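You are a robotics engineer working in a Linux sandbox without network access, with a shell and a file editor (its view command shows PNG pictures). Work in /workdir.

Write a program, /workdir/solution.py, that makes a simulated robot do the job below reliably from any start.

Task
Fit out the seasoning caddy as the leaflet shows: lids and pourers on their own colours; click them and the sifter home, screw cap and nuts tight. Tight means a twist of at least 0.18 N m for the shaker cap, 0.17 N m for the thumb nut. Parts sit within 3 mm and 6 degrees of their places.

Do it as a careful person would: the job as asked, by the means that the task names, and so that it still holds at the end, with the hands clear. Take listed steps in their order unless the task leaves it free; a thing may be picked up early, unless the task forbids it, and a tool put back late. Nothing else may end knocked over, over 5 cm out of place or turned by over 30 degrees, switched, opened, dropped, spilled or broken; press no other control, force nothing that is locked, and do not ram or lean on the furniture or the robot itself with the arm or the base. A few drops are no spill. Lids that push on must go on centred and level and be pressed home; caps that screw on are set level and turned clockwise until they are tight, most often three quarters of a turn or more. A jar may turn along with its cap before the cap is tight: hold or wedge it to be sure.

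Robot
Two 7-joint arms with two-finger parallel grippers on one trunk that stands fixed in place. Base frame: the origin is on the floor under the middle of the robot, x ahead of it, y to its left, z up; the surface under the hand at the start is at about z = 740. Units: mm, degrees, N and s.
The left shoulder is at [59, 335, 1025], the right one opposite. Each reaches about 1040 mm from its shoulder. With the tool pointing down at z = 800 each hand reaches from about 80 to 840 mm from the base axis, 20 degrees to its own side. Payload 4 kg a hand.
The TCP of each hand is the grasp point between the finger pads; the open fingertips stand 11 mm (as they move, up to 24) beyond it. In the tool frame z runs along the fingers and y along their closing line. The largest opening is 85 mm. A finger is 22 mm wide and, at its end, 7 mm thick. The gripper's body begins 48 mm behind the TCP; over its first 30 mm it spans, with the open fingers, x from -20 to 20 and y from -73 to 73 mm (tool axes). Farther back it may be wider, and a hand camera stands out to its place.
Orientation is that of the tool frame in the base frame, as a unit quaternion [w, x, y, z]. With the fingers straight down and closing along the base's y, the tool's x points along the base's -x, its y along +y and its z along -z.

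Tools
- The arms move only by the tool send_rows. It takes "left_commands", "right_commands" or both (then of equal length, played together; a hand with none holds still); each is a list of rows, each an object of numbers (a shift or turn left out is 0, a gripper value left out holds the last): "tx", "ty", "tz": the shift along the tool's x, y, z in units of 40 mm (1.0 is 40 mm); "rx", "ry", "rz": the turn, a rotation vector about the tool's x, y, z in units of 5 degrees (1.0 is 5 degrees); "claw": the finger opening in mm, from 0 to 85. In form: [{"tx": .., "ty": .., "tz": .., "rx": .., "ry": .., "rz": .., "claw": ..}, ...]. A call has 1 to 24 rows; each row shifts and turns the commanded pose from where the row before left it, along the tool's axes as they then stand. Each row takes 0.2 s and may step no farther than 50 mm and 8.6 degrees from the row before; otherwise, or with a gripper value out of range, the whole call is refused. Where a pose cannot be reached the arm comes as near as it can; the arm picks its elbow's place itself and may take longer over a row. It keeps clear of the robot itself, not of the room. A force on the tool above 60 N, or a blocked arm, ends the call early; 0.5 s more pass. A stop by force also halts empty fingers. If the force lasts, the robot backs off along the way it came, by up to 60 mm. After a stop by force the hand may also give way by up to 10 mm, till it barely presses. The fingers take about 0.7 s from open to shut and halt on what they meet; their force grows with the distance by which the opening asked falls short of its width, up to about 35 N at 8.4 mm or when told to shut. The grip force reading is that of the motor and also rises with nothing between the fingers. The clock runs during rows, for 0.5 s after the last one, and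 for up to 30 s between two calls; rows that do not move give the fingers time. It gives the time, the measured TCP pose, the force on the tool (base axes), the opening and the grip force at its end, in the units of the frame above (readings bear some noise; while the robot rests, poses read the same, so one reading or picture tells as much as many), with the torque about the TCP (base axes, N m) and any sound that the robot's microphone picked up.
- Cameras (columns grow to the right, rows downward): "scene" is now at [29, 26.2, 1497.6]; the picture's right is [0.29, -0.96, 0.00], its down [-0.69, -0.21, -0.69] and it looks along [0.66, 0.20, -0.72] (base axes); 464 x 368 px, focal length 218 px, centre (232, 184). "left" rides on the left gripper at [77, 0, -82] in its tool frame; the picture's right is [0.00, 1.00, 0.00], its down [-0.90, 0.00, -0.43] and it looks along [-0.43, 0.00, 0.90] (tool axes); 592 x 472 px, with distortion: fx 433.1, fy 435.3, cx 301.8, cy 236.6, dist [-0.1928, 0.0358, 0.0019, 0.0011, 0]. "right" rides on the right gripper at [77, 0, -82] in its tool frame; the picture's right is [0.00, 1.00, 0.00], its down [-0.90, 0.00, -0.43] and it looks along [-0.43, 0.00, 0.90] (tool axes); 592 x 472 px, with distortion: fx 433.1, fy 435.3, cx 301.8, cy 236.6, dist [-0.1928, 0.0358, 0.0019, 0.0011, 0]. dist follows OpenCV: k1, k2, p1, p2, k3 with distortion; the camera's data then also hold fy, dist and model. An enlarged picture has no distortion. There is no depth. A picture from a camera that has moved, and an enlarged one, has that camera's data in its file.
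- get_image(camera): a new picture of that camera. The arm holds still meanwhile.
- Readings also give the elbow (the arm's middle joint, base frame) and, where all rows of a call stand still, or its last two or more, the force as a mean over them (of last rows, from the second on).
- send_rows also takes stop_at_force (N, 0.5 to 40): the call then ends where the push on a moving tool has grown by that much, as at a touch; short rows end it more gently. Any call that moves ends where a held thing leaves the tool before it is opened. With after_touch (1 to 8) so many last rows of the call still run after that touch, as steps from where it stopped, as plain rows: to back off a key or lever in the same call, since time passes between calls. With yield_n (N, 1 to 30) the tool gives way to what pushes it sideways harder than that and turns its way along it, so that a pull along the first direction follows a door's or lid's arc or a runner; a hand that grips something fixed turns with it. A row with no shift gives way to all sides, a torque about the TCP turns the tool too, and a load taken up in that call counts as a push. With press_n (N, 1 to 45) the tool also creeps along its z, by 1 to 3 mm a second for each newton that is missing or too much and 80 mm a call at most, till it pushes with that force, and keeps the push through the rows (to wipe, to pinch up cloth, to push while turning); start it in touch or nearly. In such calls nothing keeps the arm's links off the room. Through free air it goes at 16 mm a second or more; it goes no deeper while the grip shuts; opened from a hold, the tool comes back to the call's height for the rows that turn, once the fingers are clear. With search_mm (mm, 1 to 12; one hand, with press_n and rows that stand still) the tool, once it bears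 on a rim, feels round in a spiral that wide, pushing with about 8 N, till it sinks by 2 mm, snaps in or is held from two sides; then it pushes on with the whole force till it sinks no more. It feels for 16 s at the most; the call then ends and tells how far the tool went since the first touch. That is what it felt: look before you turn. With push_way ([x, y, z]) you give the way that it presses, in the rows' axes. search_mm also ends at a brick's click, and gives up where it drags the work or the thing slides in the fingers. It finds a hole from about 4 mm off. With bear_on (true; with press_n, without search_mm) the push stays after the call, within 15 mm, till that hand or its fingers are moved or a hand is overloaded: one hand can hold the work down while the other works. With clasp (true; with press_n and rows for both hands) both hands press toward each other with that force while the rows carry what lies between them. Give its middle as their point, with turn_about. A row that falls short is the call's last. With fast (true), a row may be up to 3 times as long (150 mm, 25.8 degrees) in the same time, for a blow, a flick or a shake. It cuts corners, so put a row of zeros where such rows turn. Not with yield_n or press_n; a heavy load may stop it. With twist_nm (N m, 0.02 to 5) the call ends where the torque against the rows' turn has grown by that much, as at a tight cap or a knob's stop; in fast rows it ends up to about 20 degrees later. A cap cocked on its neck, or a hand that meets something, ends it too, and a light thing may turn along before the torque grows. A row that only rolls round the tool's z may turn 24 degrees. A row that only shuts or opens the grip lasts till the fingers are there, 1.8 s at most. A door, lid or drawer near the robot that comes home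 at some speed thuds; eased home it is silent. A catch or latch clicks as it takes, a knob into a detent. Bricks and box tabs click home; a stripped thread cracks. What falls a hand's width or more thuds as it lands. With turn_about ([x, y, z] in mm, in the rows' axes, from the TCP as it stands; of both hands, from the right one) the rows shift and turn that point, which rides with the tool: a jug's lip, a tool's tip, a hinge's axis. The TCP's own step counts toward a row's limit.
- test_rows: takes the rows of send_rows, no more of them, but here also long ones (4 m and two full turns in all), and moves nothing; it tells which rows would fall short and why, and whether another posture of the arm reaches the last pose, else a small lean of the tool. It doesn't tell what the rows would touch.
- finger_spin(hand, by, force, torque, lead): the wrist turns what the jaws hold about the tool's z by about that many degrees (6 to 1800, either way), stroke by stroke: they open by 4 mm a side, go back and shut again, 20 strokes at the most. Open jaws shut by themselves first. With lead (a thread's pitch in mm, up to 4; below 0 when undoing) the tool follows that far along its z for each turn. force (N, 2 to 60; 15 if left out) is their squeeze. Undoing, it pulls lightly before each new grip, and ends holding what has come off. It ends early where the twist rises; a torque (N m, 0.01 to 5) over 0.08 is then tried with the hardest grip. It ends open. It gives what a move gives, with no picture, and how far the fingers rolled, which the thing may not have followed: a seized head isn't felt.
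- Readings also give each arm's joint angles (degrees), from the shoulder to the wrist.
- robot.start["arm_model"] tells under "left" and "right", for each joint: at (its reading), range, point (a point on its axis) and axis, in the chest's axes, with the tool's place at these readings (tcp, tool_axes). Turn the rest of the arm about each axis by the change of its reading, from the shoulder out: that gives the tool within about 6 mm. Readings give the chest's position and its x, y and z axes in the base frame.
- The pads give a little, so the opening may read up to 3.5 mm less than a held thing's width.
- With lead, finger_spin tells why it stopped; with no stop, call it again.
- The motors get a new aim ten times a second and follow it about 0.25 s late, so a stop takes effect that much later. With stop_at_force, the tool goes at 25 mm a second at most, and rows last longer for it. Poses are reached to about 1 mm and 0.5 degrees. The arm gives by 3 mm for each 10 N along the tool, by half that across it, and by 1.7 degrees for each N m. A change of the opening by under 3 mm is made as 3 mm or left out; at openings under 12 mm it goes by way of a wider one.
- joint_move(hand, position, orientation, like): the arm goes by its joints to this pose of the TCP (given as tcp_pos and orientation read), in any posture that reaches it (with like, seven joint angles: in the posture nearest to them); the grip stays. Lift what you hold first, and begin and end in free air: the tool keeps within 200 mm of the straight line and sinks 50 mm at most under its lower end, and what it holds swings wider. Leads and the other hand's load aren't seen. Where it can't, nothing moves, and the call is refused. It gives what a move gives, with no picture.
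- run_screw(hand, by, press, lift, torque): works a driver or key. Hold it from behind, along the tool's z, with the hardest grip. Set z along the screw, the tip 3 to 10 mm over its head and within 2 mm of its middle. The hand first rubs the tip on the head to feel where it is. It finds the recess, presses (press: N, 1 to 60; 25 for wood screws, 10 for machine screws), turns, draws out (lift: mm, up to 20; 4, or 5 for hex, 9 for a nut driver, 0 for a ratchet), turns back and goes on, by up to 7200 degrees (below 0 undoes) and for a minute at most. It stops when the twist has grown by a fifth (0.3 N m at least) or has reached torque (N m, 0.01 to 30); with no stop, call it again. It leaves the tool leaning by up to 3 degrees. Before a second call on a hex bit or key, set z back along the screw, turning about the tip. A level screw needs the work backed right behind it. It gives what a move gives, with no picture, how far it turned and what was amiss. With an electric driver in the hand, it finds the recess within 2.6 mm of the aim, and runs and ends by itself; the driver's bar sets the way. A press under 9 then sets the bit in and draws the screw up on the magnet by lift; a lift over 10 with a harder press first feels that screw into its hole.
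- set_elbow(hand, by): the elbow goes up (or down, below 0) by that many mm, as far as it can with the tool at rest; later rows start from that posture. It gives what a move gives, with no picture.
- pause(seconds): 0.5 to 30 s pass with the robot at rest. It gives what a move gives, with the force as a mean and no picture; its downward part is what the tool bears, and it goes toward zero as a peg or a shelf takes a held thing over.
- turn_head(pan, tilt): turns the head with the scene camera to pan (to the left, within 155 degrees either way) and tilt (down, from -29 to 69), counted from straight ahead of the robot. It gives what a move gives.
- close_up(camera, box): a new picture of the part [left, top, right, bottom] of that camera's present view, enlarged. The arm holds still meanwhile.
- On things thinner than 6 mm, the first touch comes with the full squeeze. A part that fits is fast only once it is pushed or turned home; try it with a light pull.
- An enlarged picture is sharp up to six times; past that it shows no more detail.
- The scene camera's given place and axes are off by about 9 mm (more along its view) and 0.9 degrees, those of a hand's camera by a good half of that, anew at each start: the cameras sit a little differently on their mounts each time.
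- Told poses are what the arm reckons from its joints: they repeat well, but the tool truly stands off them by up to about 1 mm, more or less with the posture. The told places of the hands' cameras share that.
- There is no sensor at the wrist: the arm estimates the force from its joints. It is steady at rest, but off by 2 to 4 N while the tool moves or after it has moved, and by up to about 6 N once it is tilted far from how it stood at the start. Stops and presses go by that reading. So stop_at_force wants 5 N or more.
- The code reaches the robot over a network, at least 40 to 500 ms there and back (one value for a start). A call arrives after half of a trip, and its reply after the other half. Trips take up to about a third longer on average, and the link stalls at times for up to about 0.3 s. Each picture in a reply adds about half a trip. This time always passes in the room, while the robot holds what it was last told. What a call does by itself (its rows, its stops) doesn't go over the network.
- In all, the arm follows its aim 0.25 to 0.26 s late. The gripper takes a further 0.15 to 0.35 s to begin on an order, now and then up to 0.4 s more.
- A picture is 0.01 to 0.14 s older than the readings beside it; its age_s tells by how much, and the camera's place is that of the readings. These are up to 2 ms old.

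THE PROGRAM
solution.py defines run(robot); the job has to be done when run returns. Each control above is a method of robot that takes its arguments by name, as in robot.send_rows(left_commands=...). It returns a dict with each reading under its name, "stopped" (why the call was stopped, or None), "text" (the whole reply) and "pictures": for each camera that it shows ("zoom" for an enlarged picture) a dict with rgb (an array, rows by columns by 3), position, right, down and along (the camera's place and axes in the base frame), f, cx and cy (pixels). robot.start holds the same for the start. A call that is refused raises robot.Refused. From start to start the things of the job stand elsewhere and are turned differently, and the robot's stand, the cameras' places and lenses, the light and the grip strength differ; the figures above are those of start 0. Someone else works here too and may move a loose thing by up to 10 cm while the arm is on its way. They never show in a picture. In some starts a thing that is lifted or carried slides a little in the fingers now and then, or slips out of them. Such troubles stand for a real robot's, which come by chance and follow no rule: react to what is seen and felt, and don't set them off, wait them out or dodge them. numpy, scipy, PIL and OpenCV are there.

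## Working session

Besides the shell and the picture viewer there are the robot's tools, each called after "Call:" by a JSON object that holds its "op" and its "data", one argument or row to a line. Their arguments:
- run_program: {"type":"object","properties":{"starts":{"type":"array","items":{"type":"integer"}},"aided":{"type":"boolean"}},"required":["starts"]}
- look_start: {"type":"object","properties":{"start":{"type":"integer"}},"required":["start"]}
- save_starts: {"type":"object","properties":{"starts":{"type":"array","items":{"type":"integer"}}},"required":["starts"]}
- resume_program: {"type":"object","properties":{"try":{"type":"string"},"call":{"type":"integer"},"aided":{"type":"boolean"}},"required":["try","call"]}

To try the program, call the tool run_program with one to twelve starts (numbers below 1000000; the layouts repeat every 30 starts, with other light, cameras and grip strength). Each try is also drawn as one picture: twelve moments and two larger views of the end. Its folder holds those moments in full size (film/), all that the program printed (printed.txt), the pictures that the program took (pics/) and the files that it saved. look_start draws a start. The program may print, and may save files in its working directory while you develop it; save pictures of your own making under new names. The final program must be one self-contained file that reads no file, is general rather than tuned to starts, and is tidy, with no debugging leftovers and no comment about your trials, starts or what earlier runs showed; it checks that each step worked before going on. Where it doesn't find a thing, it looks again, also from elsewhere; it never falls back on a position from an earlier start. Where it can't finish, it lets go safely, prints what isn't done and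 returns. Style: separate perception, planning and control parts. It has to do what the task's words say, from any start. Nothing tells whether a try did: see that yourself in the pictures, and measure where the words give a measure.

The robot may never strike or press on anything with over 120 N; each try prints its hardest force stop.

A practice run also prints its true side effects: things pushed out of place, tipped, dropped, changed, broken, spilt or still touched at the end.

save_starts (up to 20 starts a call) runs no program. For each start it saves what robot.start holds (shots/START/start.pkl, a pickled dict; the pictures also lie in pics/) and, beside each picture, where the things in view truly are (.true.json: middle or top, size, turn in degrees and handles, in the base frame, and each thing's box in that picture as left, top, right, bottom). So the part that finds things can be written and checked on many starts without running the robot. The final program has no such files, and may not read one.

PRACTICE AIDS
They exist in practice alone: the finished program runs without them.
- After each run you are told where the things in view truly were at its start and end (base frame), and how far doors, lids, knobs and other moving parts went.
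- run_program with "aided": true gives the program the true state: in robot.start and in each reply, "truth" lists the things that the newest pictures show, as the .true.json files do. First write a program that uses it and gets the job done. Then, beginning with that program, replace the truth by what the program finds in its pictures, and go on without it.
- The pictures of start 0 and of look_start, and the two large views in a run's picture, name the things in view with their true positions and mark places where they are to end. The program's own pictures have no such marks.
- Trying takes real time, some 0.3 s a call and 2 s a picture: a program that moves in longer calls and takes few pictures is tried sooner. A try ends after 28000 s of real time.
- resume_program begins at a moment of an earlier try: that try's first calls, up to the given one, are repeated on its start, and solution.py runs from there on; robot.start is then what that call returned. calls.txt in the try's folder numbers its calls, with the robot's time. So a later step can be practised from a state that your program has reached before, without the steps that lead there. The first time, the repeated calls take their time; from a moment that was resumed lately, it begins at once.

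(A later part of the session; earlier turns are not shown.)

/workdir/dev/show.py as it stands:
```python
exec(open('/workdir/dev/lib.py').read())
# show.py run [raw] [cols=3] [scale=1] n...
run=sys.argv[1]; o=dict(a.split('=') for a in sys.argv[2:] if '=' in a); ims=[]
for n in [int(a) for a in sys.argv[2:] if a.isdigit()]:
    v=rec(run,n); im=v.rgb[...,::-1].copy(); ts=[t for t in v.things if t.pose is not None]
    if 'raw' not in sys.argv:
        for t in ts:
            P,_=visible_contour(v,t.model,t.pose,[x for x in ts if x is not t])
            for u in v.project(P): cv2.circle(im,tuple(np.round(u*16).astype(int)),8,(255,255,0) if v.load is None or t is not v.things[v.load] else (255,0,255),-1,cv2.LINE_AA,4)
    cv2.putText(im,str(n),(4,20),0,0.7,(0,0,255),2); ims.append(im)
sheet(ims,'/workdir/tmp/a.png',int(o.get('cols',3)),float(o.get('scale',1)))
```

```bash
cd /workdir; grep -n "" runs/033_start3/log.txt | grep -v "None | stops so far" | sed -n '1,120p' | sed 's/^\([0-9]*\):\[\([0-9]*\) p\([0-9]*\) [0-9]*s\]/\2 p\3/; s/  */ /g' | grep -v route | cut -c1-170
```

```text
7 p1 found tray 0.56 [570.09 195.32 740. ] 84.42
19 p7 camera left [-5.56 -3.59 -2.59 0.5 -0.21 0.36] [ 0.64 -1.52 0.39] [578.29 201.86 739.76] -96.00 0.70
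35 p13 camera right [-4.53 3.19 -6.44 0.21 0.16 0.44] [-0.69 -0.73 -0.7 ] [578.15 202.58 740.86] -95.88 0.75
40 p15 found sifter 0.80 [ 489.31 -204.77 740. ] 0.00
40 p15 found thumb nut 0.77 [471.77 619.35 740. ] 0.00
40 p15 found short divider 0.77 [586.78 478.4 746. ] 156.50
40 p15 found short divider 0.77 [603.73 516.82 746. ] 156.35
40 p15 found cap 0.74 [798.07 544.85 740. ] 0.00
40 p15 found thumb nut 0.72 [611.14 623.12 740. ] 0.00
40 p15 found yellow pot 0.69 [ 715.15 -150.38 740. ] 0.00
40 p15 found long divider 0.68 [569.98 439.76 746. ] 156.42
40 p15 found handle 0.66 [758.46 216.76 740. ] 85.92
40 p15 found pink pot 0.66 [662.54 -44.13 740. ] 0.00
40 p15 found green pourer 0.65 [ 508.59 -112.7 740. ] 0.00
40 p15 found blue lid 0.64 [ 575.76 -120.42 740. ] 0.00
40 p15 found yellow lid 0.63 [581.06 -33.76 740. ] 0.00
40 p15 found black pourer 0.57 [446.5 -50.16 740. ] 0.00
40 p15 found green cruet 0.52 [765.07 -19.38 740. ] 0.00
40 p15 found pink lid 0.51 [ 618.9 -251.27 740. ] 0.00
40 p15 found blue pot 0.50 [ 702.79 -240.97 740. ] 0.00
40 p15 found shaker 0.47 [ 786.24 -256.7 740. ] 0.00
40 p15 found black cruet 0.43 [ 828.52 -125.36 740. ] 0.00
40 p15 =========== step 0 long divider call 40 real 124
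40 p15 pick long divider left 6 [569.98 439.76 792.44 156.42 0. -0. ]
45 p16 refresh long divider [-0.67 -1.21 0. ] -0.20 0.65
48 p16 grip 5.90 36.2
49 p17 refresh long divider [ 1.18 -1.62 0. ] -0.24 0.63
49 p17 held [ 2.13 0.72 -0.45]
53 p18 refresh tray [-0.61 -0.29 0. ] -0.07 0.92
55 p18 miss [-0.12 0.98 -0. ] [-0.02 -0.12 -0.28]
57 p18 miss [-0.09 0.68 0.1 ] [-0.02 -0.12 -0.28]
59 p19 side view [ 0.81 -0.37 -0.79] 0.73
59 p19 divider (0.68, [0.3, 0.2, 0.2], -0.0) (0.68, [0.5, -0.1, -0.1], -0.1) (0.33, [1.4, -0.1, -10.1], -2.0)
60 p19 slide to -2.50 48 [-2.64 0.86 47.95] [-0.1 0.1 -0.6]
61 p19 slide to -2.50 27 [-2.18 -0.06 27.14] [ 0.5 -0.7 0.7]
62 p19 slide to 1.80 27 [ 1.4 0.16 26.86] [-0.3 -5.2 2. ]
63 p19 slide to 2.30 22.50 [ 3.14 0.33 22.2 ] [ 0. -0.7 0. ]
64 p19 slide to 1.90 3 [2.72 0.15 2.89] [-0.8 -0.1 0.8]
65 p19 slide to 1.90 -0.50 [ 2.65 -0.12 0.2 ] [-0.3 -0.8 2.7]
66 p20 side view [ 0.89 2.11 -0.8 ] 0.67
66 p20 divider (0.54, [-0.9, -0.0, -0.8], 1.2) (0.53, [-0.7, 0.3, 1.9], -0.0) (0.32, [0.4, 0.0, 11.8], -0.8)
74 p21 refresh tray [0.67 2.55 0. ] 0.34 0.80
74 p21 =========== step 1 short divider call 74 real 215
74 p21 pick short divider left 6 [606.96 469.63 792.44 156.5 0. -0. ]
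77 p22 found short divider 0.45 [586.86 475.63 746. ] 156.31
80 p22 grip 5.90 36.5
81 p23 refresh short divider [-0.25 -0.72 0. ] -0.33 0.63
81 p23 held [-0.5 0.76 -1.05]
85 p24 refresh tray [-0.36 0.02 0. ] 0.07 0.76
87 p24 miss [ 0.63 0.11 -0.27] [-0.01 -0.06 -0.36]
89 p25 side view [-0.07 1.01 1.09] 0.77
89 p25 divider (0.6, [0.4, -0.8, 0.4], 0.4) (0.35, [0.4, -0.7, -6.3], 0.9) (0.23, [-0.6, -0.8, -13.9], 3.0)
90 p25 slide to -2.50 48 [-2.16 -0.09 48.19] [ 0.5 0. -0.1]
91 p25 slide to -2.50 27 [-2.14 -0.3 26.59] [-0.1 -1.9 0.2]
92 p25 slide to 1.80 27 [ 2.24 0.1 27.15] [ 0.6 -0.8 0.3]
93 p25 slide to 2.30 22.50 [ 2.93 0.08 22.51] [-0.8 -1.3 1.1]
94 p25 slide to 1.90 3 [2.43 0.03 3.31] [ 0.3 -0.7 1.2]
95 p25 slide to 1.90 -0.50 [2.32 0.12 0.51] [-0.2 0.3 2.7]
96 p26 side view [-2.06 1.34 0.91] 0.70
96 p26 divider (0.68, [0.2, -0.1, 1.1], 0.1) (0.66, [0.8, 0.5, 2.1], -0.0) (0.33, [0.2, 0.1, 11.2], -0.0)
104 p27 refresh tray [-1.56 0.06 0. ] 0.42 0.80
104 p27 =========== step 2 short divider call 104 real 279
104 p27 pick short divider left 6 [623.88 508. 792.44 156.35 0. -0. ]
107 p28 found short divider 0.41 [602.87 513.7 746. ] 156.46
110 p28 grip 5.90 36.3
111 p29 refresh short divider [-0.07 -1.46 0. ] 0.08 0.57
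111 p29 held [0.25 1.02 0.17]
115 p30 refresh tray [-0.15 0.11 0. ] 0.07 0.76
117 p30 miss [ 0.67 -0. -0.53] [-0.15 0.02 0.15]
119 p31 side view [0.29 1.44 0.98] 0.75
119 p31 divider (0.65, [1.1, -0.4, 1.1], 0.2) (0.38, [1.6, -0.4, -6.2], -1.3) (0.22, [1.7, -0.4, -15.5], -1.1)
120 p31 slide to -2.50 48 [-3.38 -0.22 48.37] [-0.6 -0.6 0.6]
121 p31 slide to -2.50 27 [-2.62 0.24 27.21] [-0.4 -0.7 1. ]
122 p31 slide to 1.80 27 [ 1.31 0.11 27.37] [ 1.8 -0.6 0. ]
123 p31 <send_rows> stopped in row 5 (left hand): the force on the tool changed by as much as was asked; the commanded pose now lies on the row's line, as far along as th
123 p31 slide to 2.30 22.50 [ 2.44 -0.19 27.86] [-0.7 -1.5 3.5]
123 p31 TROUBLE it did not go into its slot
125 p31 <send_rows> None | right hand out of reach, approached as far as the arm can: row 5 (row 5: joint 4 at its end (1 is at the shoulder); short by 6.0 mm and 0.0 deg
128 p31 <send_rows> None | right hand out of reach, approached as far as the arm can: row 1 (row 1: joint 4 at its end (1 is at the shoulder); short by 28.0 mm and 5.0 de
129 p31 <send_rows> None | right hand out of reach, approached as far as the arm can: row 1 (row 1: joint 4 at its end (1 is at the shoulder); short by 28.0 mm and 5.0 de
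130 p31 <send_rows> None | right hand out of reach, approached as far as the arm can: row 1 (row 1: joint 4 at its end (1 is at the shoulder); short by 31.0 mm and 5.0 de
130 p31 TROUBLE the right hand fell short of its goal
132 p31 <send_rows> None | right hand out of reach, approached as far as the arm can: row 1 (row 1: joint 4 at its end (1 is at the shoulder); short by 7.0 mm and 0.0 deg
135 p31 <send_rows> None | right hand out of reach, approached as far as the arm can: row 1 (row 1: joint 4 at its end (1 is at the shoulder); short by 28.0 mm and 4.0 de
136 p31 <send_rows> None | right hand out of reach, approached as far as the arm can: row 1 (row 1: joint 4 at its end (1 is at the shoulder); short by 29.0 mm and 5.0 de
137 p31 <send_rows> None | right hand out of reach, approached as far as the arm can: row 1 (row 1: joint 4 at its end (1 is at the shoulder); short by 27.0 mm and 4.0 de
137 p31 TROUBLE the right hand fell short of its goal
139 p31 <send_rows> None | right hand out of reach, approached as far as the arm can: row 1 (row 1: joint 4 at its end (1 is at the shoulder); short by 7.0 mm and 0.0 deg
142 p31 <send_rows> None | right hand out of reach, approached as far as the arm can: row 1 (row 1: joint 4 at its end (1 is at the shoulder); short by 22.0 mm and 3.0 de
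143 p31 <send_rows> None | right hand out of reach, approached as far as the arm can: row 1 (row 1: joint 4 at its end (1 is at the shoulder); short by 12.0 mm and 1.0 de
148 p31 down [-0.28 -0.16 1. ] [-2.1 -0.7 8.4]
154 p32 refresh tray [-3.98 0.22 0. ] -0.66 0.80
157 p33 refresh tray [-1.06 1.61 0. ] 0.27 0.78
159 p34 refresh tray [-0.52 -0.05 0. ] -0.19 0.79
161 p35 refresh tray [ 0.09 -0.14 0. ] -0.05 0.79
163 p36 refresh tray [0. 0. 0.] 0.00 0.00
165 p37 refresh tray [0. 0. 0.] 0.00 0.00
167 p38 refresh tray [1.61 0.42 0. ] 0.13 0.81
182 p43 hunt short divider [609.58 518.8 760. ] 5 0.42 [602.99 512.55 745.56] 0.00 [([577.0, 242.0, 767.0], -5.0, 0), ([603.0, 514.0, 767.0], -23.0, 0)]
182 p43 pick short divider left 6 [623.13 503.71 792. 156.32 -0. -0. ]
185 p44 found short divider 0.38 [609.22 509.15 745.56] 156.14
185 p44 pick short divider left 6 [629.34 500.25 792. 156.14 0. -0. ]
187 p45 refresh short divider [ 0.95 -0.33 0. ] 0.12 0.63
190 p45 grip 5.90 36.8
191 p46 refresh short divider [-0.9 -0.5 0. ] -0.09 0.29
191 p46 held [0.55 0.07 0.23]
195 p47 refresh tray [ 0.09 -1.32 0. ] -0.11 0.77
197 p47 miss [ 0.24 0.11 -0.6 ] [ 0.14 -0.17 0.1 ]
199 p48 side view [0.62 1.37 2.07] 0.75
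199 p48 divider (0.43, [1.4, -0.0, 0.9], -0.2) (0.27, [-0.2, -1.5, -3.0], 2.1) (0.12, [1.1, -0.2, -16.1], -0.6)
200 p48 slide to -2.50 48 [-2.39 -0.36 49.03] [0.8 0.8 1.1]
201 p48 slide to -2.50 27 [-3.5 -0.59 30.48] [ 1.8 -0.4 5.6]
201 p48 TROUBLE it did not go into its slot
203 p48 <send_rows> None | right hand out of reach, approached as far as the arm can: row 5 (row 5: joint 4 at its end (1 is at the shoulder); short by 5.0 mm and 0.0 deg
206 p48 <send_rows> None | right hand out of reach, approached as far as the arm can: row 1 (row 1: joint 4 at its end (1 is at the shoulder); short by 28.0 mm and 5.0 de
```

```bash
cd /workdir; python3 dev/show.py 033_start3 cols=2 scale=1.4 25 31 47 48; sed -n '120,400p' runs/033_start3/log.txt | grep -v "None | stops so far" | grep -v "route\|out of reach" | sed 's/^\[\([0-9]*\) p\([0-9]*\) [0-9]*s\]/\1 p\2/; s/  */ /g' | cut -c1-150 | tail -50
```

```text
208 p48 TROUBLE the right hand fell short of its goal
215 p48 TROUBLE the right hand fell short of its goal
224 p48 down [0.49 0.59 1.38] [-1.1 0.2 9.8]
230 p49 refresh tray [-0.2 -0.83 0. ] -0.06 0.78
233 p50 refresh tray [-1.25 1.72 0. ] 0.18 0.79
235 p51 refresh tray [-0.35 0.04 0. ] -0.06 0.82
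237 p52 refresh tray [ 0.09 -0.12 0. ] -0.12 0.81
239 p53 refresh tray [0. 0. 0.] 0.00 0.00
241 p54 refresh tray [0. 0. 0.] 0.00 0.00
243 p55 refresh tray [1.56 0.15 0. ] 0.13 0.80
257 p60 hunt short divider [609.57 518.3 760. ] 5 0.42 [603.66 511.62 745.72] 0.00 [([577.0, 242.0, 767.0], -5.0, 1), ([604.0, 513.0, 767.0], -23.0, 0
257 p60 pick short divider left 6 [623.83 502.83 792.16 156.46 -0. -0. ]
260 p61 found short divider 0.38 [603.23 511.16 745.72] 156.27
263 p61 grip 5.90 36.6
264 p62 refresh short divider [-0.24 -1.19 0. ] -0.02 0.59
264 p62 held [ 0.46 0.95 -0.07]
268 p63 refresh tray [ 0.01 -1.53 0. ] -0.06 0.74
270 p63 miss [-0.85 -0.08 -0.65] [-0.28 0.2 0.06]
272 p63 miss [ 0.46 -0.14 -0.15] [-0.28 0.2 0.06]
274 p64 side view [0.58 1.46 2.04] 0.75
274 p64 divider (0.63, [0.7, -0.2, 1.1], 0.1) (0.34, [1.3, -0.1, -6.7], -1.5) (0.21, [0.7, -0.5, -15.1], 0.0)
275 p64 slide to -2.50 48 [-2.76 0.02 47.93] [ 1. 0. -0.4]
276 p64 slide to -2.50 27 [-3.03 0.64 26.73] [-0.7 -0.7 1.2]
277 p64 slide to 1.80 27 [ 1.65 0.12 26.93] [0.6 0.2 0.5]
278 p64 slide to 2.30 22.50 [ 1.77 0.41 27.86] [-3.4 0.1 9.3]
278 p64 TROUBLE it did not go into its slot
285 p64 END real 652
```

View /workdir/tmp/a.png

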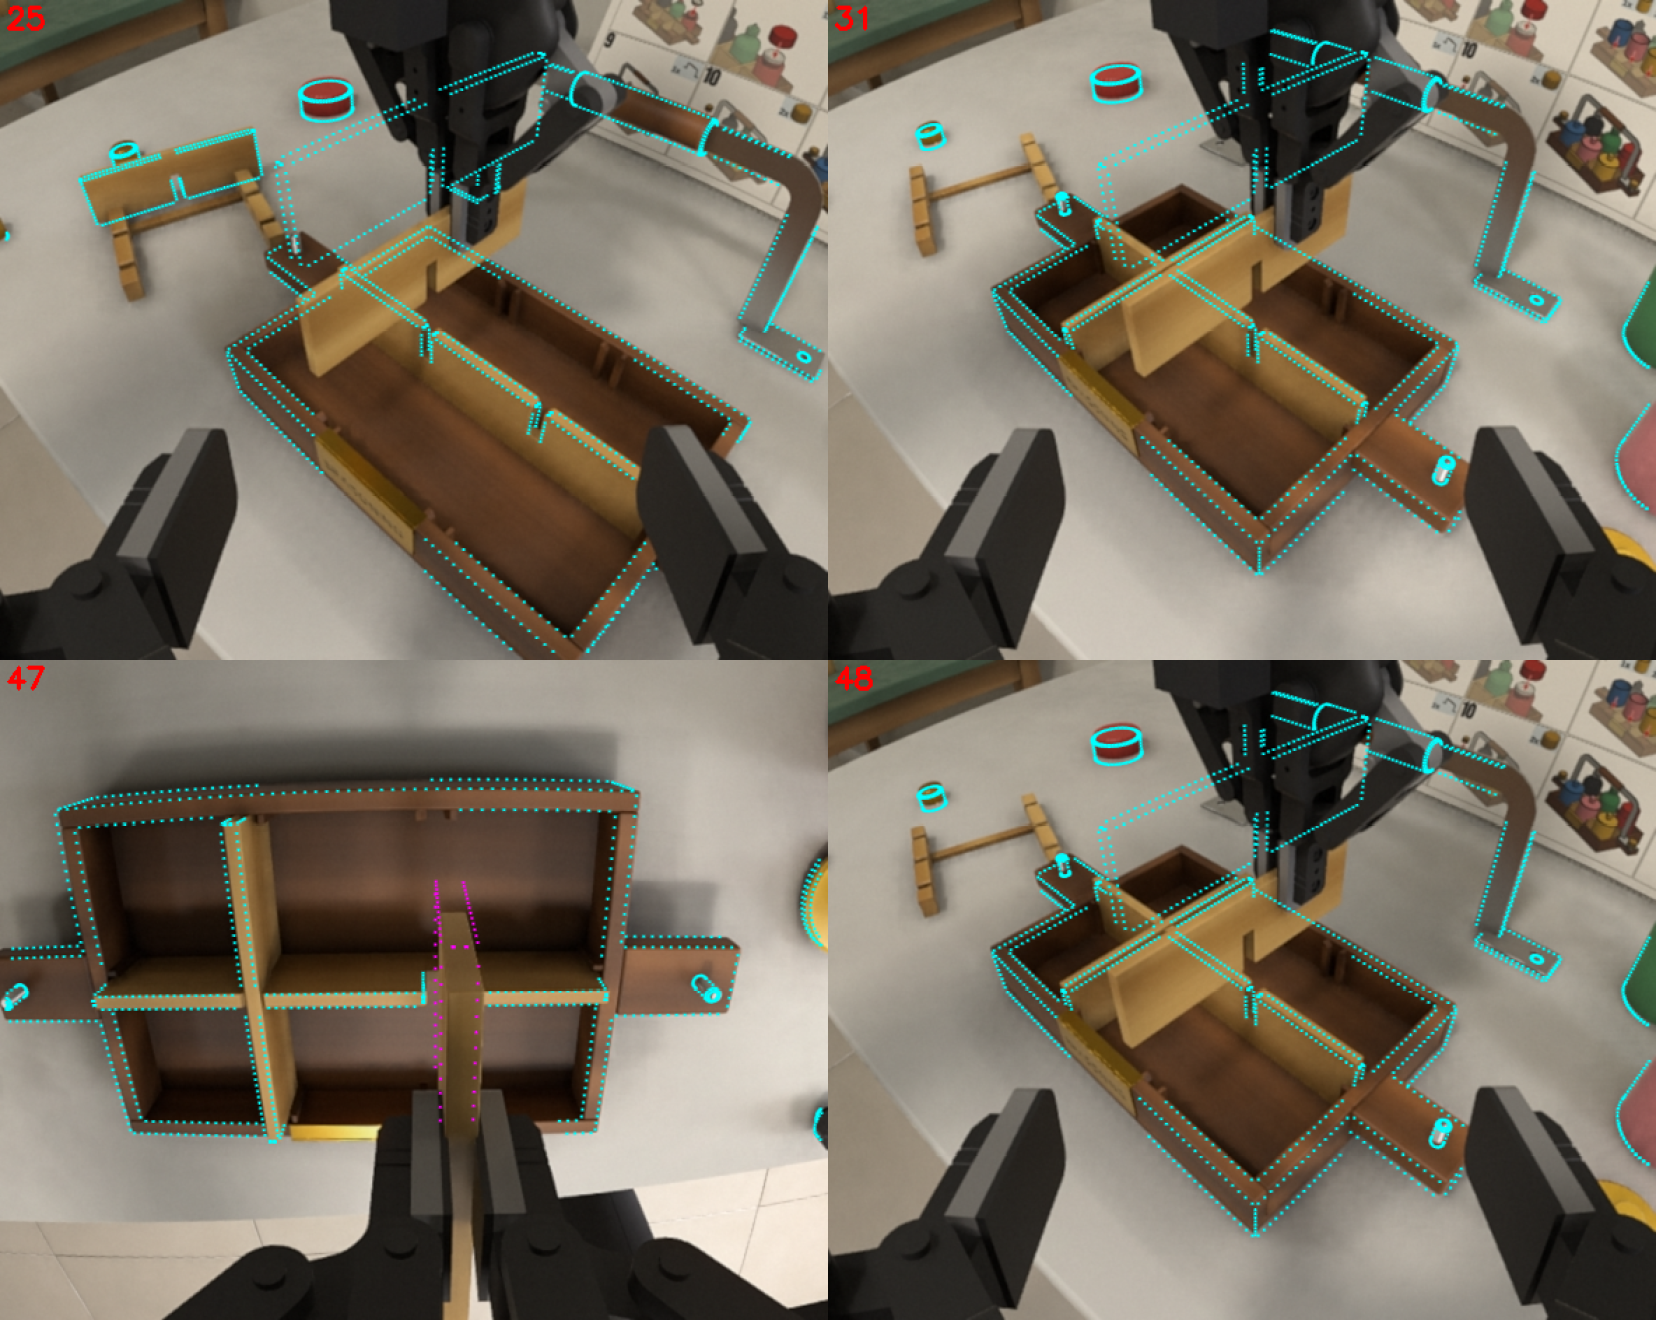

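```bash
cd /workdir; cat src/b_models.py
```

```text
# ====================================================================== models of the parts
# A model gives its visible edges (contour), tells which sight lines it cuts (hides), and holds
# points of its surface (cloud) and of the piece that has its colour (patch). Its lumps are
# sets of points whose convex hulls together make up that piece.

class Lathe:
    """A round part, given by its (radius, height) profile from the foot outward, up and back in."""

    def __init__(self, profile):
        self.profile = np.array(profile, float)
        step = unit(np.diff(self.profile, axis=0))
        normal = np.stack([step[:, 1], -step[:, 0]], 1)
        self.outward = unit(np.vstack([normal[:1], normal[:-1] + normal[1:], normal[-1:]]))
        self.radius, self.height = self.profile.max(0)
        rings = np.vstack([self.profile, *(line(a, b, 5) for a, b in zip(self.profile, self.profile[1:]))])
        self.cloud = np.vstack([circle(int(r * 1.5) + 1) * r + Z * z for r, z in rings])
        self.patch = self.cloud
        self.lumps = [np.vstack([circle(14) * r + Z * z for r, z in ends])
                      for ends in zip(self.profile, self.profile[1:]) if ends[1][1] - ends[0][1] > 2.2]

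    def contour(self, eye):
        around = circle(int(np.clip(self.radius * 3, 24, 64)), heading(eye))
        points, tangents, probes = [], [], []
        for (r, z), (dr, dz) in zip(self.profile[1:-1], self.outward[1:-1]):
            points.append(around * r + Z * z)
            tangents.append(np.cross(Z, around))
            probes.append(points[-1] + 0.3 * (around * dr + Z * dz))
        for (r0, z0), (r1, z1) in zip(self.profile, self.profile[1:]):
            if z1 - z0 < 3:
                continue
            cosine = (r0 + (r1 - r0) / (z1 - z0) * (eye[2] - z0)) / (np.hypot(*eye[:2]) + 1e-9)
            for side in (1, -1) if abs(cosine) < 1 else ():
                out = circle(1, heading(eye) + side * np.degrees(np.arccos(cosine)))[0]
                points.append(line(out * r0 + Z * z0, out * r1 + Z * z1, 3))
                tangents.append(np.tile(unit(points[-1][1] - points[-1][0]), (len(points[-1]), 1)))
                probes.append(points[-1] + 0.3 * out)
        seen = ~self.hides(np.vstack(probes), eye, 0)
        return np.vstack(points)[seen], np.vstack(tangents)[seen]

    def hides(self, points, eye, margin):
        profile = self.profile + self.outward * margin
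        (r0, z0), (dr, dz) = profile[:-1].T, np.diff(profile, axis=0).T
        ray = eye - points
        rise = np.where(np.abs(ray[:, 2:]) < 1e-3, 1e-3, ray[:, 2:])
        t0, dt = (z0 - points[:, 2:]) / rise, dz / rise
        start = points[:, None, :2] + t0[..., None] * ray[:, None, :2]
        drift = dt[..., None] * ray[:, None, :2]
        a = (drift ** 2).sum(-1) - dr ** 2 + 1e-9
        b = (start * drift).sum(-1) - r0 * dr
        root = b * b - a * ((start ** 2).sum(-1) - r0 ** 2)
        cut = False
        for sign in (1, -1):
            u = (sign * np.sqrt(np.abs(root)) - b) / a
            t = t0 + u * dt
            cut = cut | ((root > 0) & (u >= 0) & (u <= 1) & (t > 0) & (t < 1))
        return cut.any(1)


class Solid:
    """A part made of boxes and posed round pieces.

    An edge is (from, to, normal of one face, normal of the other, radius of its rounding).
    """

    def __init__(self, boxes, edges=(), rounds=(), patch=None, lumps=None, spacing=4.0):
        self.boxes, self.rounds = np.array(boxes), rounds
        rows = [np.hstack([p, unit(np.subtract(b, a)), n1, n2, bevel])
                for a, b, n1, n2, bevel in edges for p in line(a, b, spacing)]
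        self.edges = np.array(rows).reshape(-1, 13)
        self.cloud = np.vstack([box_points(b, max(spacing, 4)) for b in boxes] + [apply(at, r.cloud) for r, at in rounds])
        self.patch = self.cloud if patch is None else patch
        self.lumps = lumps or [corners_of([b]) for b in boxes]

    def contour(self, eye):
        points, tangents, n1, n2, bevel = np.split(self.edges, [3, 6, 9, 12], axis=1)
        centre = points - bevel * (n1 + n2)
        a1, a2 = (((eye - centre) * n).sum(1, keepdims=True) for n in (n1, n2))
        points = centre + bevel * unit(np.where((a1 > 0) & (a2 > 0), n1 + n2, np.abs(a2) * n1 + np.abs(a1) * n2))
        facing = ((a1 > 0) | (a2 > 0))[:, 0]
        points, tangents = [points[facing]], [tangents[facing]]
        for piece, at in self.rounds:
            p, t = piece.contour(apply(inverse(at), eye))
            points.append(apply(at, p))
            tangents.append(t @ at[:3, :3].T)
        points, tangents = np.vstack(points), np.vstack(tangents)
        seen = ~self.hides(points, eye, -0.5)
        return points[seen], tangents[seen]

    def hides(self, points, eye, margin):
        cut = cut_by_boxes(self.boxes, points, eye, margin)
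        for piece, at in self.rounds if margin > 0 else ():
            back = inverse(at)
            cut |= piece.hides(apply(back, points), apply(back, eye), margin)
        return cut


class Assembly:
    """Models that are joined, each with its pose."""

    def __init__(self, pieces):
        self.pieces = pieces

    def contour(self, eye):
        edges = []
        for model, at in self.pieces:
            points, tangents = model.contour(apply(inverse(at), eye))
            points, seen = apply(at, points), np.ones(len(points), bool)
            for other, back in [(other, inverse(pose)) for other, pose in self.pieces if pose is not at]:
                seen &= ~other.hides(apply(back, points), apply(back, eye), 0.8)
            edges.append(np.hstack([points, tangents @ at[:3, :3].T])[seen])
        return np.hsplit(np.vstack(edges), 2)


SIDES = list(itertools.product((1, -1), repeat=2))
FLOOR, WALL = 6.0, 34.0                    # heights in the tray
CELL_X, CELL_Y, STUD_X = 72.0, 36.5, 150.0
DIVIDER_HEIGHT, RACK_FLOOR, GRIP_HEIGHT = 42.0, 6.0, 112.0


def tray_model():
    """x runs along the tray; the brass plate, which marks the front, lies toward -y."""
    boxes, edges = [box((-113, 113), (-78, 78), (0, FLOOR))], []
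    for s in (1, -1):
        boxes += [box((-113, 113), (70 * s, 78 * s), (0, WALL)), box((105 * s, 113 * s), (-78, 78), (0, WALL)),
                  box((113 * s, 166 * s), (-16, 16), (21, WALL))]
        edges += [((166 * s, -14, WALL), (166 * s, 14, WALL), Z, X * s, 1.2),
                  ((166 * s, -14, 21), (166 * s, 14, 21), -Z, X * s, 1.2)]
    for s, t in SIDES:
        edges += [((35 * t * (s < 0), 78 * s, WALL), (113 * t, 78 * s, WALL), Z, Y * s, 0.8),
                  ((45 * t, 70 * s, WALL), (105 * t, 70 * s, WALL), Z, -Y * s, 0.8),
                  ((113 * s, 16 * t, WALL), (113 * s, 78 * t, WALL), Z, X * s, 0.8),
                  ((105 * s, 10 * t, WALL), (105 * s, 70 * t, WALL), Z, -X * s, 0.8),
                  ((113 * s, 16 * t, WALL), (164 * s, 16 * t, WALL), Z, Y * t, 1.2),
                  ((113 * s, 16 * t, 21), (164 * s, 16 * t, 21), -Z, Y * t, 1.2),
                  ((113 * s, 78 * t, 2), (113 * s, 78 * t, 32), X * s, Y * t, 0.8),
                  ((35 * t, 78 * s, 0), (113 * t, 78 * s, 0), -Z, Y * s, 0.8),
                  ((113 * s, 16 * t, 0), (113 * s, 78 * t, 0), -Z, X * s, 0.8)]
    stud = Lathe([(0, WALL), (3, WALL), (3, 47), (2.2, 48), (0, 48)])
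    return Solid(boxes, edges, [(stud, frame(X * STUD_X * s)) for s in (1, -1)],
                 patch=box_points(box((-113, 113), (-78, 78), (0, WALL))))


def divider_model(length, slots, slots_up):
    half, top = length / 2, DIVIDER_HEIGHT
    ends = [-half, *(x + 3.5 * s for x in slots for s in (-1, 1)), half]
    boxes = [box((-half, half), (-3, 3), (0, top / 2) if slots_up else (top / 2, top))]
    edges = []
    for a, b in zip(ends[::2], ends[1::2]):
        boxes.append(box((a, b), (-3, 3), (0, top)))
        for s in (1, -1):
            edges += [((a + 2, 3 * s, top), (b - 2, 3 * s, top), Z, Y * s, 0.4),
                      ((a + 2, 3 * s, 0), (b - 2, 3 * s, 0), -Z, Y * s, 0.4)]
    for x, way in zip(ends, itertools.cycle((-1, 1))):
        low, high = (1, top - 1) if abs(x) == half else (top / 2, top - 3) if slots_up else (1, top / 2)
        edges += [((x, 3 * s, low), (x, 3 * s, high), X * way, Y * s, 0.4) for s in (1, -1)]
        if abs(x) == half or slots_up:
            edges += [((x, -2, top), (x, 2, top), Z, X * way, 0.4)] * 4
    return Solid(boxes, edges, patch=box_points(box((-half, half), (-3, 3), (top - 1, top))), spacing=3.0)


def handle_model():
    grip = Lathe([(0, -45), (10, -45), (11, -44), (11, 44), (10, 45), (0, 45)])
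    grip_at = frame(Z * GRIP_HEIGHT, rotation(Y * 90))
    hole = Lathe([(0, 2.9), (3.8, 3), (0, 3.1)])
    boxes, edges = [], []
    for s in (1, -1):
        boxes += [box((108.5 * s, 163 * s), (-14, 14), (0, 3)), box((102.5 * s, 120.5 * s), (-1.5, 1.5), (3, 108)),
                  box((45 * s, 108 * s), (-1.5, 1.5), (103, 121))]
        edges += [((163 * s, -14, 3), (163 * s, 14, 3), Z, X * s, 0), ((163 * s, -14, 0), (163 * s, 14, 0), -Z, X * s, 0),
                  ((108.5 * s, -14, 3), (108.5 * s, 14, 3), Z, -X * s, 0)]
    for s, t in SIDES:
        y = 1.5 * t
        edges += [((108.5 * s, 14 * t, 3), (163 * s, 14 * t, 3), Z, Y * t, 0),
                  ((108.5 * s, 14 * t, 0), (163 * s, 14 * t, 0), -Z, Y * t, 0),
                  ((102.5 * s, y, 5), (102.5 * s, y, 90), -X * s, Y * t, 0),
                  ((120.5 * s, y, 5), (120.5 * s, y, 90), X * s, Y * t, 0),
                  ((50 * s, y, 121), (93 * s, y, 121), Z, Y * t, 0), ((50 * s, y, 103), (93 * s, y, 103), -Z, Y * t, 0)]
    rounds = [(grip, grip_at)] + [(hole, frame(X * STUD_X * s)) for s in (1, -1)]
    return Solid(boxes, edges, rounds, patch=apply(grip_at, grip.cloud), lumps=[apply(grip_at, grip.lumps[0])])


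def gripper_model(opening):
    """The hand as boxes in its tool frame: body, wrist and camera first, then the fingers."""
    tip, half = fingertip(opening), opening / 2
    boxes = [box((-20, 20), (-45, 45), (-85, -48)), box((-40, 40), (-40, 40), (-150, -85)),
             box((-47, 47), (-47, 47), (-330, -150)), box((40, 102), (-25, 25), (-110, -65))]
    for s in (1, -1):
        boxes += [box((-11, 11), (half * s, (half + 9) * s), (tip - 14, tip)),
                  box((-11, 11), (half * s, (half + 15) * s), (tip - 38, tip - 14)),
                  box((-14, 14), (half * s, (half + 24) * s), (tip - 46, tip - 38)),
                  box((-20, 20), (max(half - 8, 0) * s, max(half + 32, 45) * s), (-80, tip - 46))]
    return np.array(boxes)


def bounds(model):
    return np.array([model.cloud.min(0), model.cloud.max(0)])


def fingertip(opening):
    """How far the fingertips stand beyond the TCP."""
    return float(np.sqrt(57.5 ** 2 - (opening / 2 - 5.7) ** 2) - 33)


TRAY, HANDLE = tray_model(), handle_model()
RACK = Solid([box((45 * s, 59 * s), (-61, 61), (0, 22)) for s in (1, -1)] + [box((-45, 45), (15, 27), (0, 7))])
LEAFLET = Solid([box((85, 95), (-100, 330), (0, 250))], spacing=10.0)   # room to leave it, seen from the handle
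LONG_DIVIDER, SHORT_DIVIDER = divider_model(209, (-36, 36), True), divider_model(139, (0,), False)
POT = Lathe([(0, 0), (26.6, 0), (28, 2), (28, 64), (26, 64), (25, 62.8), (25, 4), (0, 4)])
CRUET = Lathe([(0, 0), (25.5, 0), (27, 2), (27, 62), (23.4, 71.5), (12, 80), (12, 90), (9.3, 90), (8.2, 88.8),
               (8.2, 60), (0, 60)])
SHAKER = Lathe([(0, 0), (25.5, 0), (27, 2), (27, 65), (25.5, 67), (21.5, 67), (21.5, 80), (19.6, 80), (18.8, 78.8),
                (18.8, 4), (0, 4)])
POURER = Lathe([(0, 0), (6.4, 0), (8, 1.6), (8, 8), (12.7, 8), (12.7, 19), (11.5, 20.3), (5, 20.3), (3, 30), (0, 30)])
LID = Lathe([(0, 0), (22.5, 0), (24.7, 3), (24.7, 6.7), (28, 6.7), (28, 9), (26, 11), (7, 11), (7, 15.3), (9, 15.3),
             (9, 24), (7.5, 25.5), (0, 25.5)])
SIFTER = Lathe([(0, 0), (16.3, 0), (18.6, 2.4), (18.6, 7), (21.5, 7), (21.5, 10.5), (20.5, 11.3), (0, 11.3)])
CAP = Lathe([(0, 19), (22.5, 19), (22.5, 0), (25.7, 0), (25.7, 20.4), (24.6, 21.6), (0, 21.6)])
NUT = Lathe([(0, 12), (3.4, 12), (3.4, 0), (12.2, 0), (12.2, 14.7), (11, 16), (0, 16)])


class Thing:
    """One part on the table: its model, its colour and its last known pose."""

    def __init__(self, name, model, colour):
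        self.name, self.model, self.colour, self.pose = name, model, colour, None
        self.base = TABLE + (RACK_FLOOR if colour == 'bamboo' else 0)      # the height that it stands at
        self.is_lost = False
        self.carrier, self.riders = None, []                               # what it is fitted to, and the reverse

    @property
    def position(self):
        return self.pose[:3, 3]

    @property
    def middle(self):
        return apply(self.pose, bounds(self.model).mean(0))

    @property
    def is_upright(self):
        return self.pose[2, 2] > 0.9999

    def joined(self):
        """The riders that can't shift on this thing."""
        return [rider for rider in self.riders if self.model is not TRAY or rider.colour == 'bamboo']

    def move_to(self, pose):
        for rider in self.riders:
            rider.move_to(pose @ inverse(self.pose) @ rider.pose)
        self.pose = pose

    def mount_on(self, carrier):
        self.carrier = carrier
        carrier.riders.append(self)

    def unmount(self):
        if self.carrier:
            self.carrier.riders.remove(self)
        self.carrier = None
```

```bash
cd /workdir; for s in 0 1 3 4 5 6 7 8 9 10; do echo "== $s"; grep "slide to\|divider (\|TROUBLE" runs/033_start$s/log.txt | awk '/slide to -2.50 48/{next} {print}' | sed 's/^\[\([0-9]*\) p\([0-9]*\) [0-9]*s\]/\1/; s/  */ /g' | grep "slide to 1.80\|slide to 2.30\|slide to -2.50 27" | sed 's/slide to//' | awk '{printf "%s | ", $0} NR%3==0{print ""}' | cut -c1-200 | head -4; done
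```

```text
== 0
60  -2.50 27 [-2.05 -0.4 26.54] [-0.2 1. 2. ] | 61  1.80 27 [ 2. 0.35 26.74] [ 0.3 -1. 1.5] | 62  2.30 22.50 [ 2.78 0.08 21.97] [-1. 2.4 0.5] | 
90  -2.50 27 [-2.91 -0. 27.1 ] [-0.6 0.7 0.4] | 91  1.80 27 [ 1.34 0.16 27.16] [ 2.7 -0.7 1.8] | 92  2.30 22.50 [ 2.21 0.06 21.81] [1. 1.2 2. ] | 
122  -2.50 27 [-2.3 -0.14 27.46] [ 0.5 -0.9 2.8] | 123  1.80 27 [ 1.63 -0.99 27.61] [ 2.5 -1.2 2.5] | 124  2.30 22.50 [ 2.56 -0.13 23.19] [ 0.7 -0.8 2.4] | 
== 1
58  -2.50 27 [-1.94 0.29 26.28] [-0.2 -0.4 0.4] | 59  1.80 27 [ 1.84 -0.14 26.78] [0.6 2.6 1.3] | 60  2.30 22.50 [ 3.15 0.59 21.71] [ 0.1 -0.5 0.7] | 
90  -2.50 27 [-1.85 -0.06 27.05] [0.1 0.2 0.2] | 91  1.80 27 [ 1.66 -0.21 27.51] [-1.4 -0.3 -0.5] | 92  2.30 22.50 [ 2.78 0.14 22.4 ] [-0.3 1.1 -0.3] | 
122  -2.50 27 [-3.13 -0.15 26.56] [ 0.2 0.6 -0.6] | 123  1.80 27 [-0. -0.16 26.66] [-2.4 -0.4 -0.5] | 124  2.30 22.50 [ 2.32 -0.41 22.47] [-1.1 0.8 -1.1] | 
== 3
61  -2.50 27 [-2.18 -0.06 27.14] [ 0.5 -0.7 0.7] | 62  1.80 27 [ 1.4 0.16 26.86] [-0.3 -5.2 2. ] | 63  2.30 22.50 [ 3.14 0.33 22.2 ] [ 0. -0.7 0. ] | 
91  -2.50 27 [-2.14 -0.3 26.59] [-0.1 -1.9 0.2] | 92  1.80 27 [ 2.24 0.1 27.15] [ 0.6 -0.8 0.3] | 93  2.30 22.50 [ 2.93 0.08 22.51] [-0.8 -1.3 1.1] | 
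121  -2.50 27 [-2.62 0.24 27.21] [-0.4 -0.7 1. ] | 122  1.80 27 [ 1.31 0.11 27.37] [ 1.8 -0.6 0. ] | 123  2.30 22.50 [ 2.44 -0.19 27.86] [-0.7 -1.5 3.5] | 
201  -2.50 27 [-3.5 -0.59 30.48] [ 1.8 -0.4 5.6] | 276  -2.50 27 [-3.03 0.64 26.73] [-0.7 -0.7 1.2] | 277  1.80 27 [ 1.65 0.12 26.93] [0.6 0.2 0.5] | 
== 4
58  -2.50 27 [-1.9 -0.22 26.67] [0.2 1.2 2.3] | 59  1.80 27 [ 1.32 -0.24 27.07] [-2.4 0.7 1.2] | 60  2.30 22.50 [ 3.08 -0.31 22.15] [ 0.9 -0.7 1.4] | 
88  -2.50 27 [-2.02 -0.56 26.08] [-1.6 -0.9 -0.3] | 89  1.80 27 [ 1.79 -0.3 27.14] [ 0.7 -1.3 0.9] | 90  2.30 22.50 [ 2.89 -0.48 22.52] [-0.9 2.2 0.3] | 
118  -2.50 27 [-2.81 -0.69 26.56] [ 0.1 0.9 -0.2] | 119  1.80 27 [ 0.89 -0.39 26.73] [ 1.5 1. -0.4] | 120  2.30 22.50 [ 2.3 -0.17 22.44] [-1.5 1.5 0.5] | 
== 5
59  -2.50 27 [-1.75 -0.03 27.32] [ 0. 0.6 -0.2] | 60  1.80 27 [ 2.46 -0.38 27.12] [ 0.8 0. -0.2] | 61  2.30 22.50 [ 3.64 -0.67 22.72] [0.8 0.4 1.1] | 
89  -2.50 27 [-2.61 -0.35 26.99] [0.3 2. 0. ] | 90  1.80 27 [ 1.06 0.21 27.06] [1.7 0.8 0.9] | 91  2.30 22.50 [ 2.47 -0.28 22.46] [0.3 1.4 0.3] | 
119  -2.50 27 [-2.53 -0.26 26.48] [0.5 1. 0.4] | 120  1.80 27 [ 1.22 -0.41 26.9 ] [ 2.7 -0.1 -0.2] | 121  2.30 22.50 [ 2.66 0.84 22.21] [ 1.9 1. -0.2] | 
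== 6
58  -2.50 27 [-2.8 -0.22 26.2 ] [-1.9 0.4 -0.7] | 59  1.80 27 [ 1.39 -0.44 27. ] [-1.7 3. -1.3] | 60  2.30 22.50 [ 2.69 -0.16 22.81] [ 1.6 0.8 -1. ] | 
90  -2.50 27 [-2.3 -0.42 26.21] [-0.7 0.2 -1. ] | 91  1.80 27 [ 1.8 -0.63 27.21] [-3. -0.2 -1.9] | 92  2.30 22.50 [ 2.79 -0.6 21.85] [ 1.7 0.6 -1.6] | 
121  -2.50 27 [-1.78 -0.08 27.41] [-1.4 0.3 0. ] | 122  1.80 27 [ 2.85 0.49 27.56] [-4.4 0.5 -1.2] | 123  2.30 22.50 [ 2.49 0.09 23.15] [-2.4 -1.2 -2. ] | 
== 7
58  -2.50 27 [-2. 0.15 26.55] [-0.2 0.3 -1.5] | 59  1.80 27 [ 2.38 -0.26 26.75] [ 0.3 -1.8 -0.2] | 60  2.30 22.50 [ 3.25 0.08 22.33] [ 1. 0. -1.9] | 
88  -2.50 27 [-2.16 0.15 26.99] [ 1.2 -0.4 -0.2] | 89  1.80 27 [ 0.65 0.08 27.16] [ 1.7 -0.8 -0.3] | 90  2.30 22.50 [ 2.24 0.06 22.16] [-0.3 -1.5 -0.9] | 
118  -2.50 27 [-2.09 0.1 26.67] [ 1. 0.2 -1.2] | 119  1.80 27 [ 0.92 0.13 27.4 ] [ 1.9 0.5 -0.4] | 120  2.30 22.50 [ 2.49 0.53 22.17] [ 0.3 -1.1 -0.9] | 
== 8
58  -2.50 27 [-2.7 0.06 26.68] [0.2 0.2 2.8] | 59  1.80 27 [ 1.87 0.15 27.49] [0.8 2.5 1.8] | 60  2.30 22.50 [ 2.42 -0. 22.25] [ 1.1 -0.1 1.9] | 
88  -2.50 27 [-2.47 0.13 26.33] [-0.1 0.4 2.7] | 89  1.80 27 [ 1.72 0.51 26.59] [-1.7 0.7 2.1] | 90  2.30 22.50 [ 2.89 0.32 22.26] [0.8 0.9 2.5] | 
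120  -2.50 27 [-2.48 -0.54 27.05] [1.4 1.1 1.4] | 121  1.80 27 [ 2.11 -0.79 26.8 ] [-1.2 1.5 1.8] | 122  2.30 22.50 [ 2.53 -0.23 23.02] [-0.7 1.7 2.5] | 
== 9
61  -2.50 27 [-2.4 0.31 25.93] [ 0. -0.6 -0.3] | 62  1.80 27 [ 1.91 0.03 26.82] [-1.1 -2.5 0.2] | 63  2.30 22.50 [ 2.25 0.1 21.66] [-1.4 0.6 -0.1] | 
91  -2.50 27 [-1.93 0.29 25.51] [-1.9 -1.7 0.8] | 92  1.80 27 [ 0.86 -0.22 25.78] [-0.8 -2.2 0.2] | 93  2.30 22.50 [ 2.19 -0.02 21.33] [-1.9 -1.8 0.6] | 
121  -2.50 27 [-2.04 0.25 25.73] [-2.4 -0.1 0.4] | 122  1.80 27 [ 1.06 -0.05 25.97] [-0.1 -2. -0.2] | 123  2.30 22.50 [ 2.61 0.02 21.16] [-1.3 -1.5 -2. ] | 
== 10
58  -2.50 27 [-1.56 0.01 27.14] [-0.9 -0.3 -0.7] | 59  1.80 27 [ 1.83 0.49 27.25] [-1.4 1.6 0. ] | 60  2.30 22.50 [ 3.7 -0.28 22.29] [-0.6 1.1 0.6] | 
88  -2.50 27 [-2.49 0.02 26.46] [-1. 0.7 0.8] | 89  1.80 27 [ 1.18 0.64 26.51] [-2.2 -0.2 -1. ] | 90  2.30 22.50 [ 2.97 0.06 22.67] [-0.9 -0.5 0.2] | 
184  -2.50 27 [-2.12 -0.19 26.77] [-0.3 0.4 -0.6] | 185  1.80 27 [ 2.53 -0.55 26.98] [-0.7 -0.3 0.9] | 186  2.30 22.50 [ 2.88 -0.9 22.95] [-0.8 -2.2 0. ] | 
```

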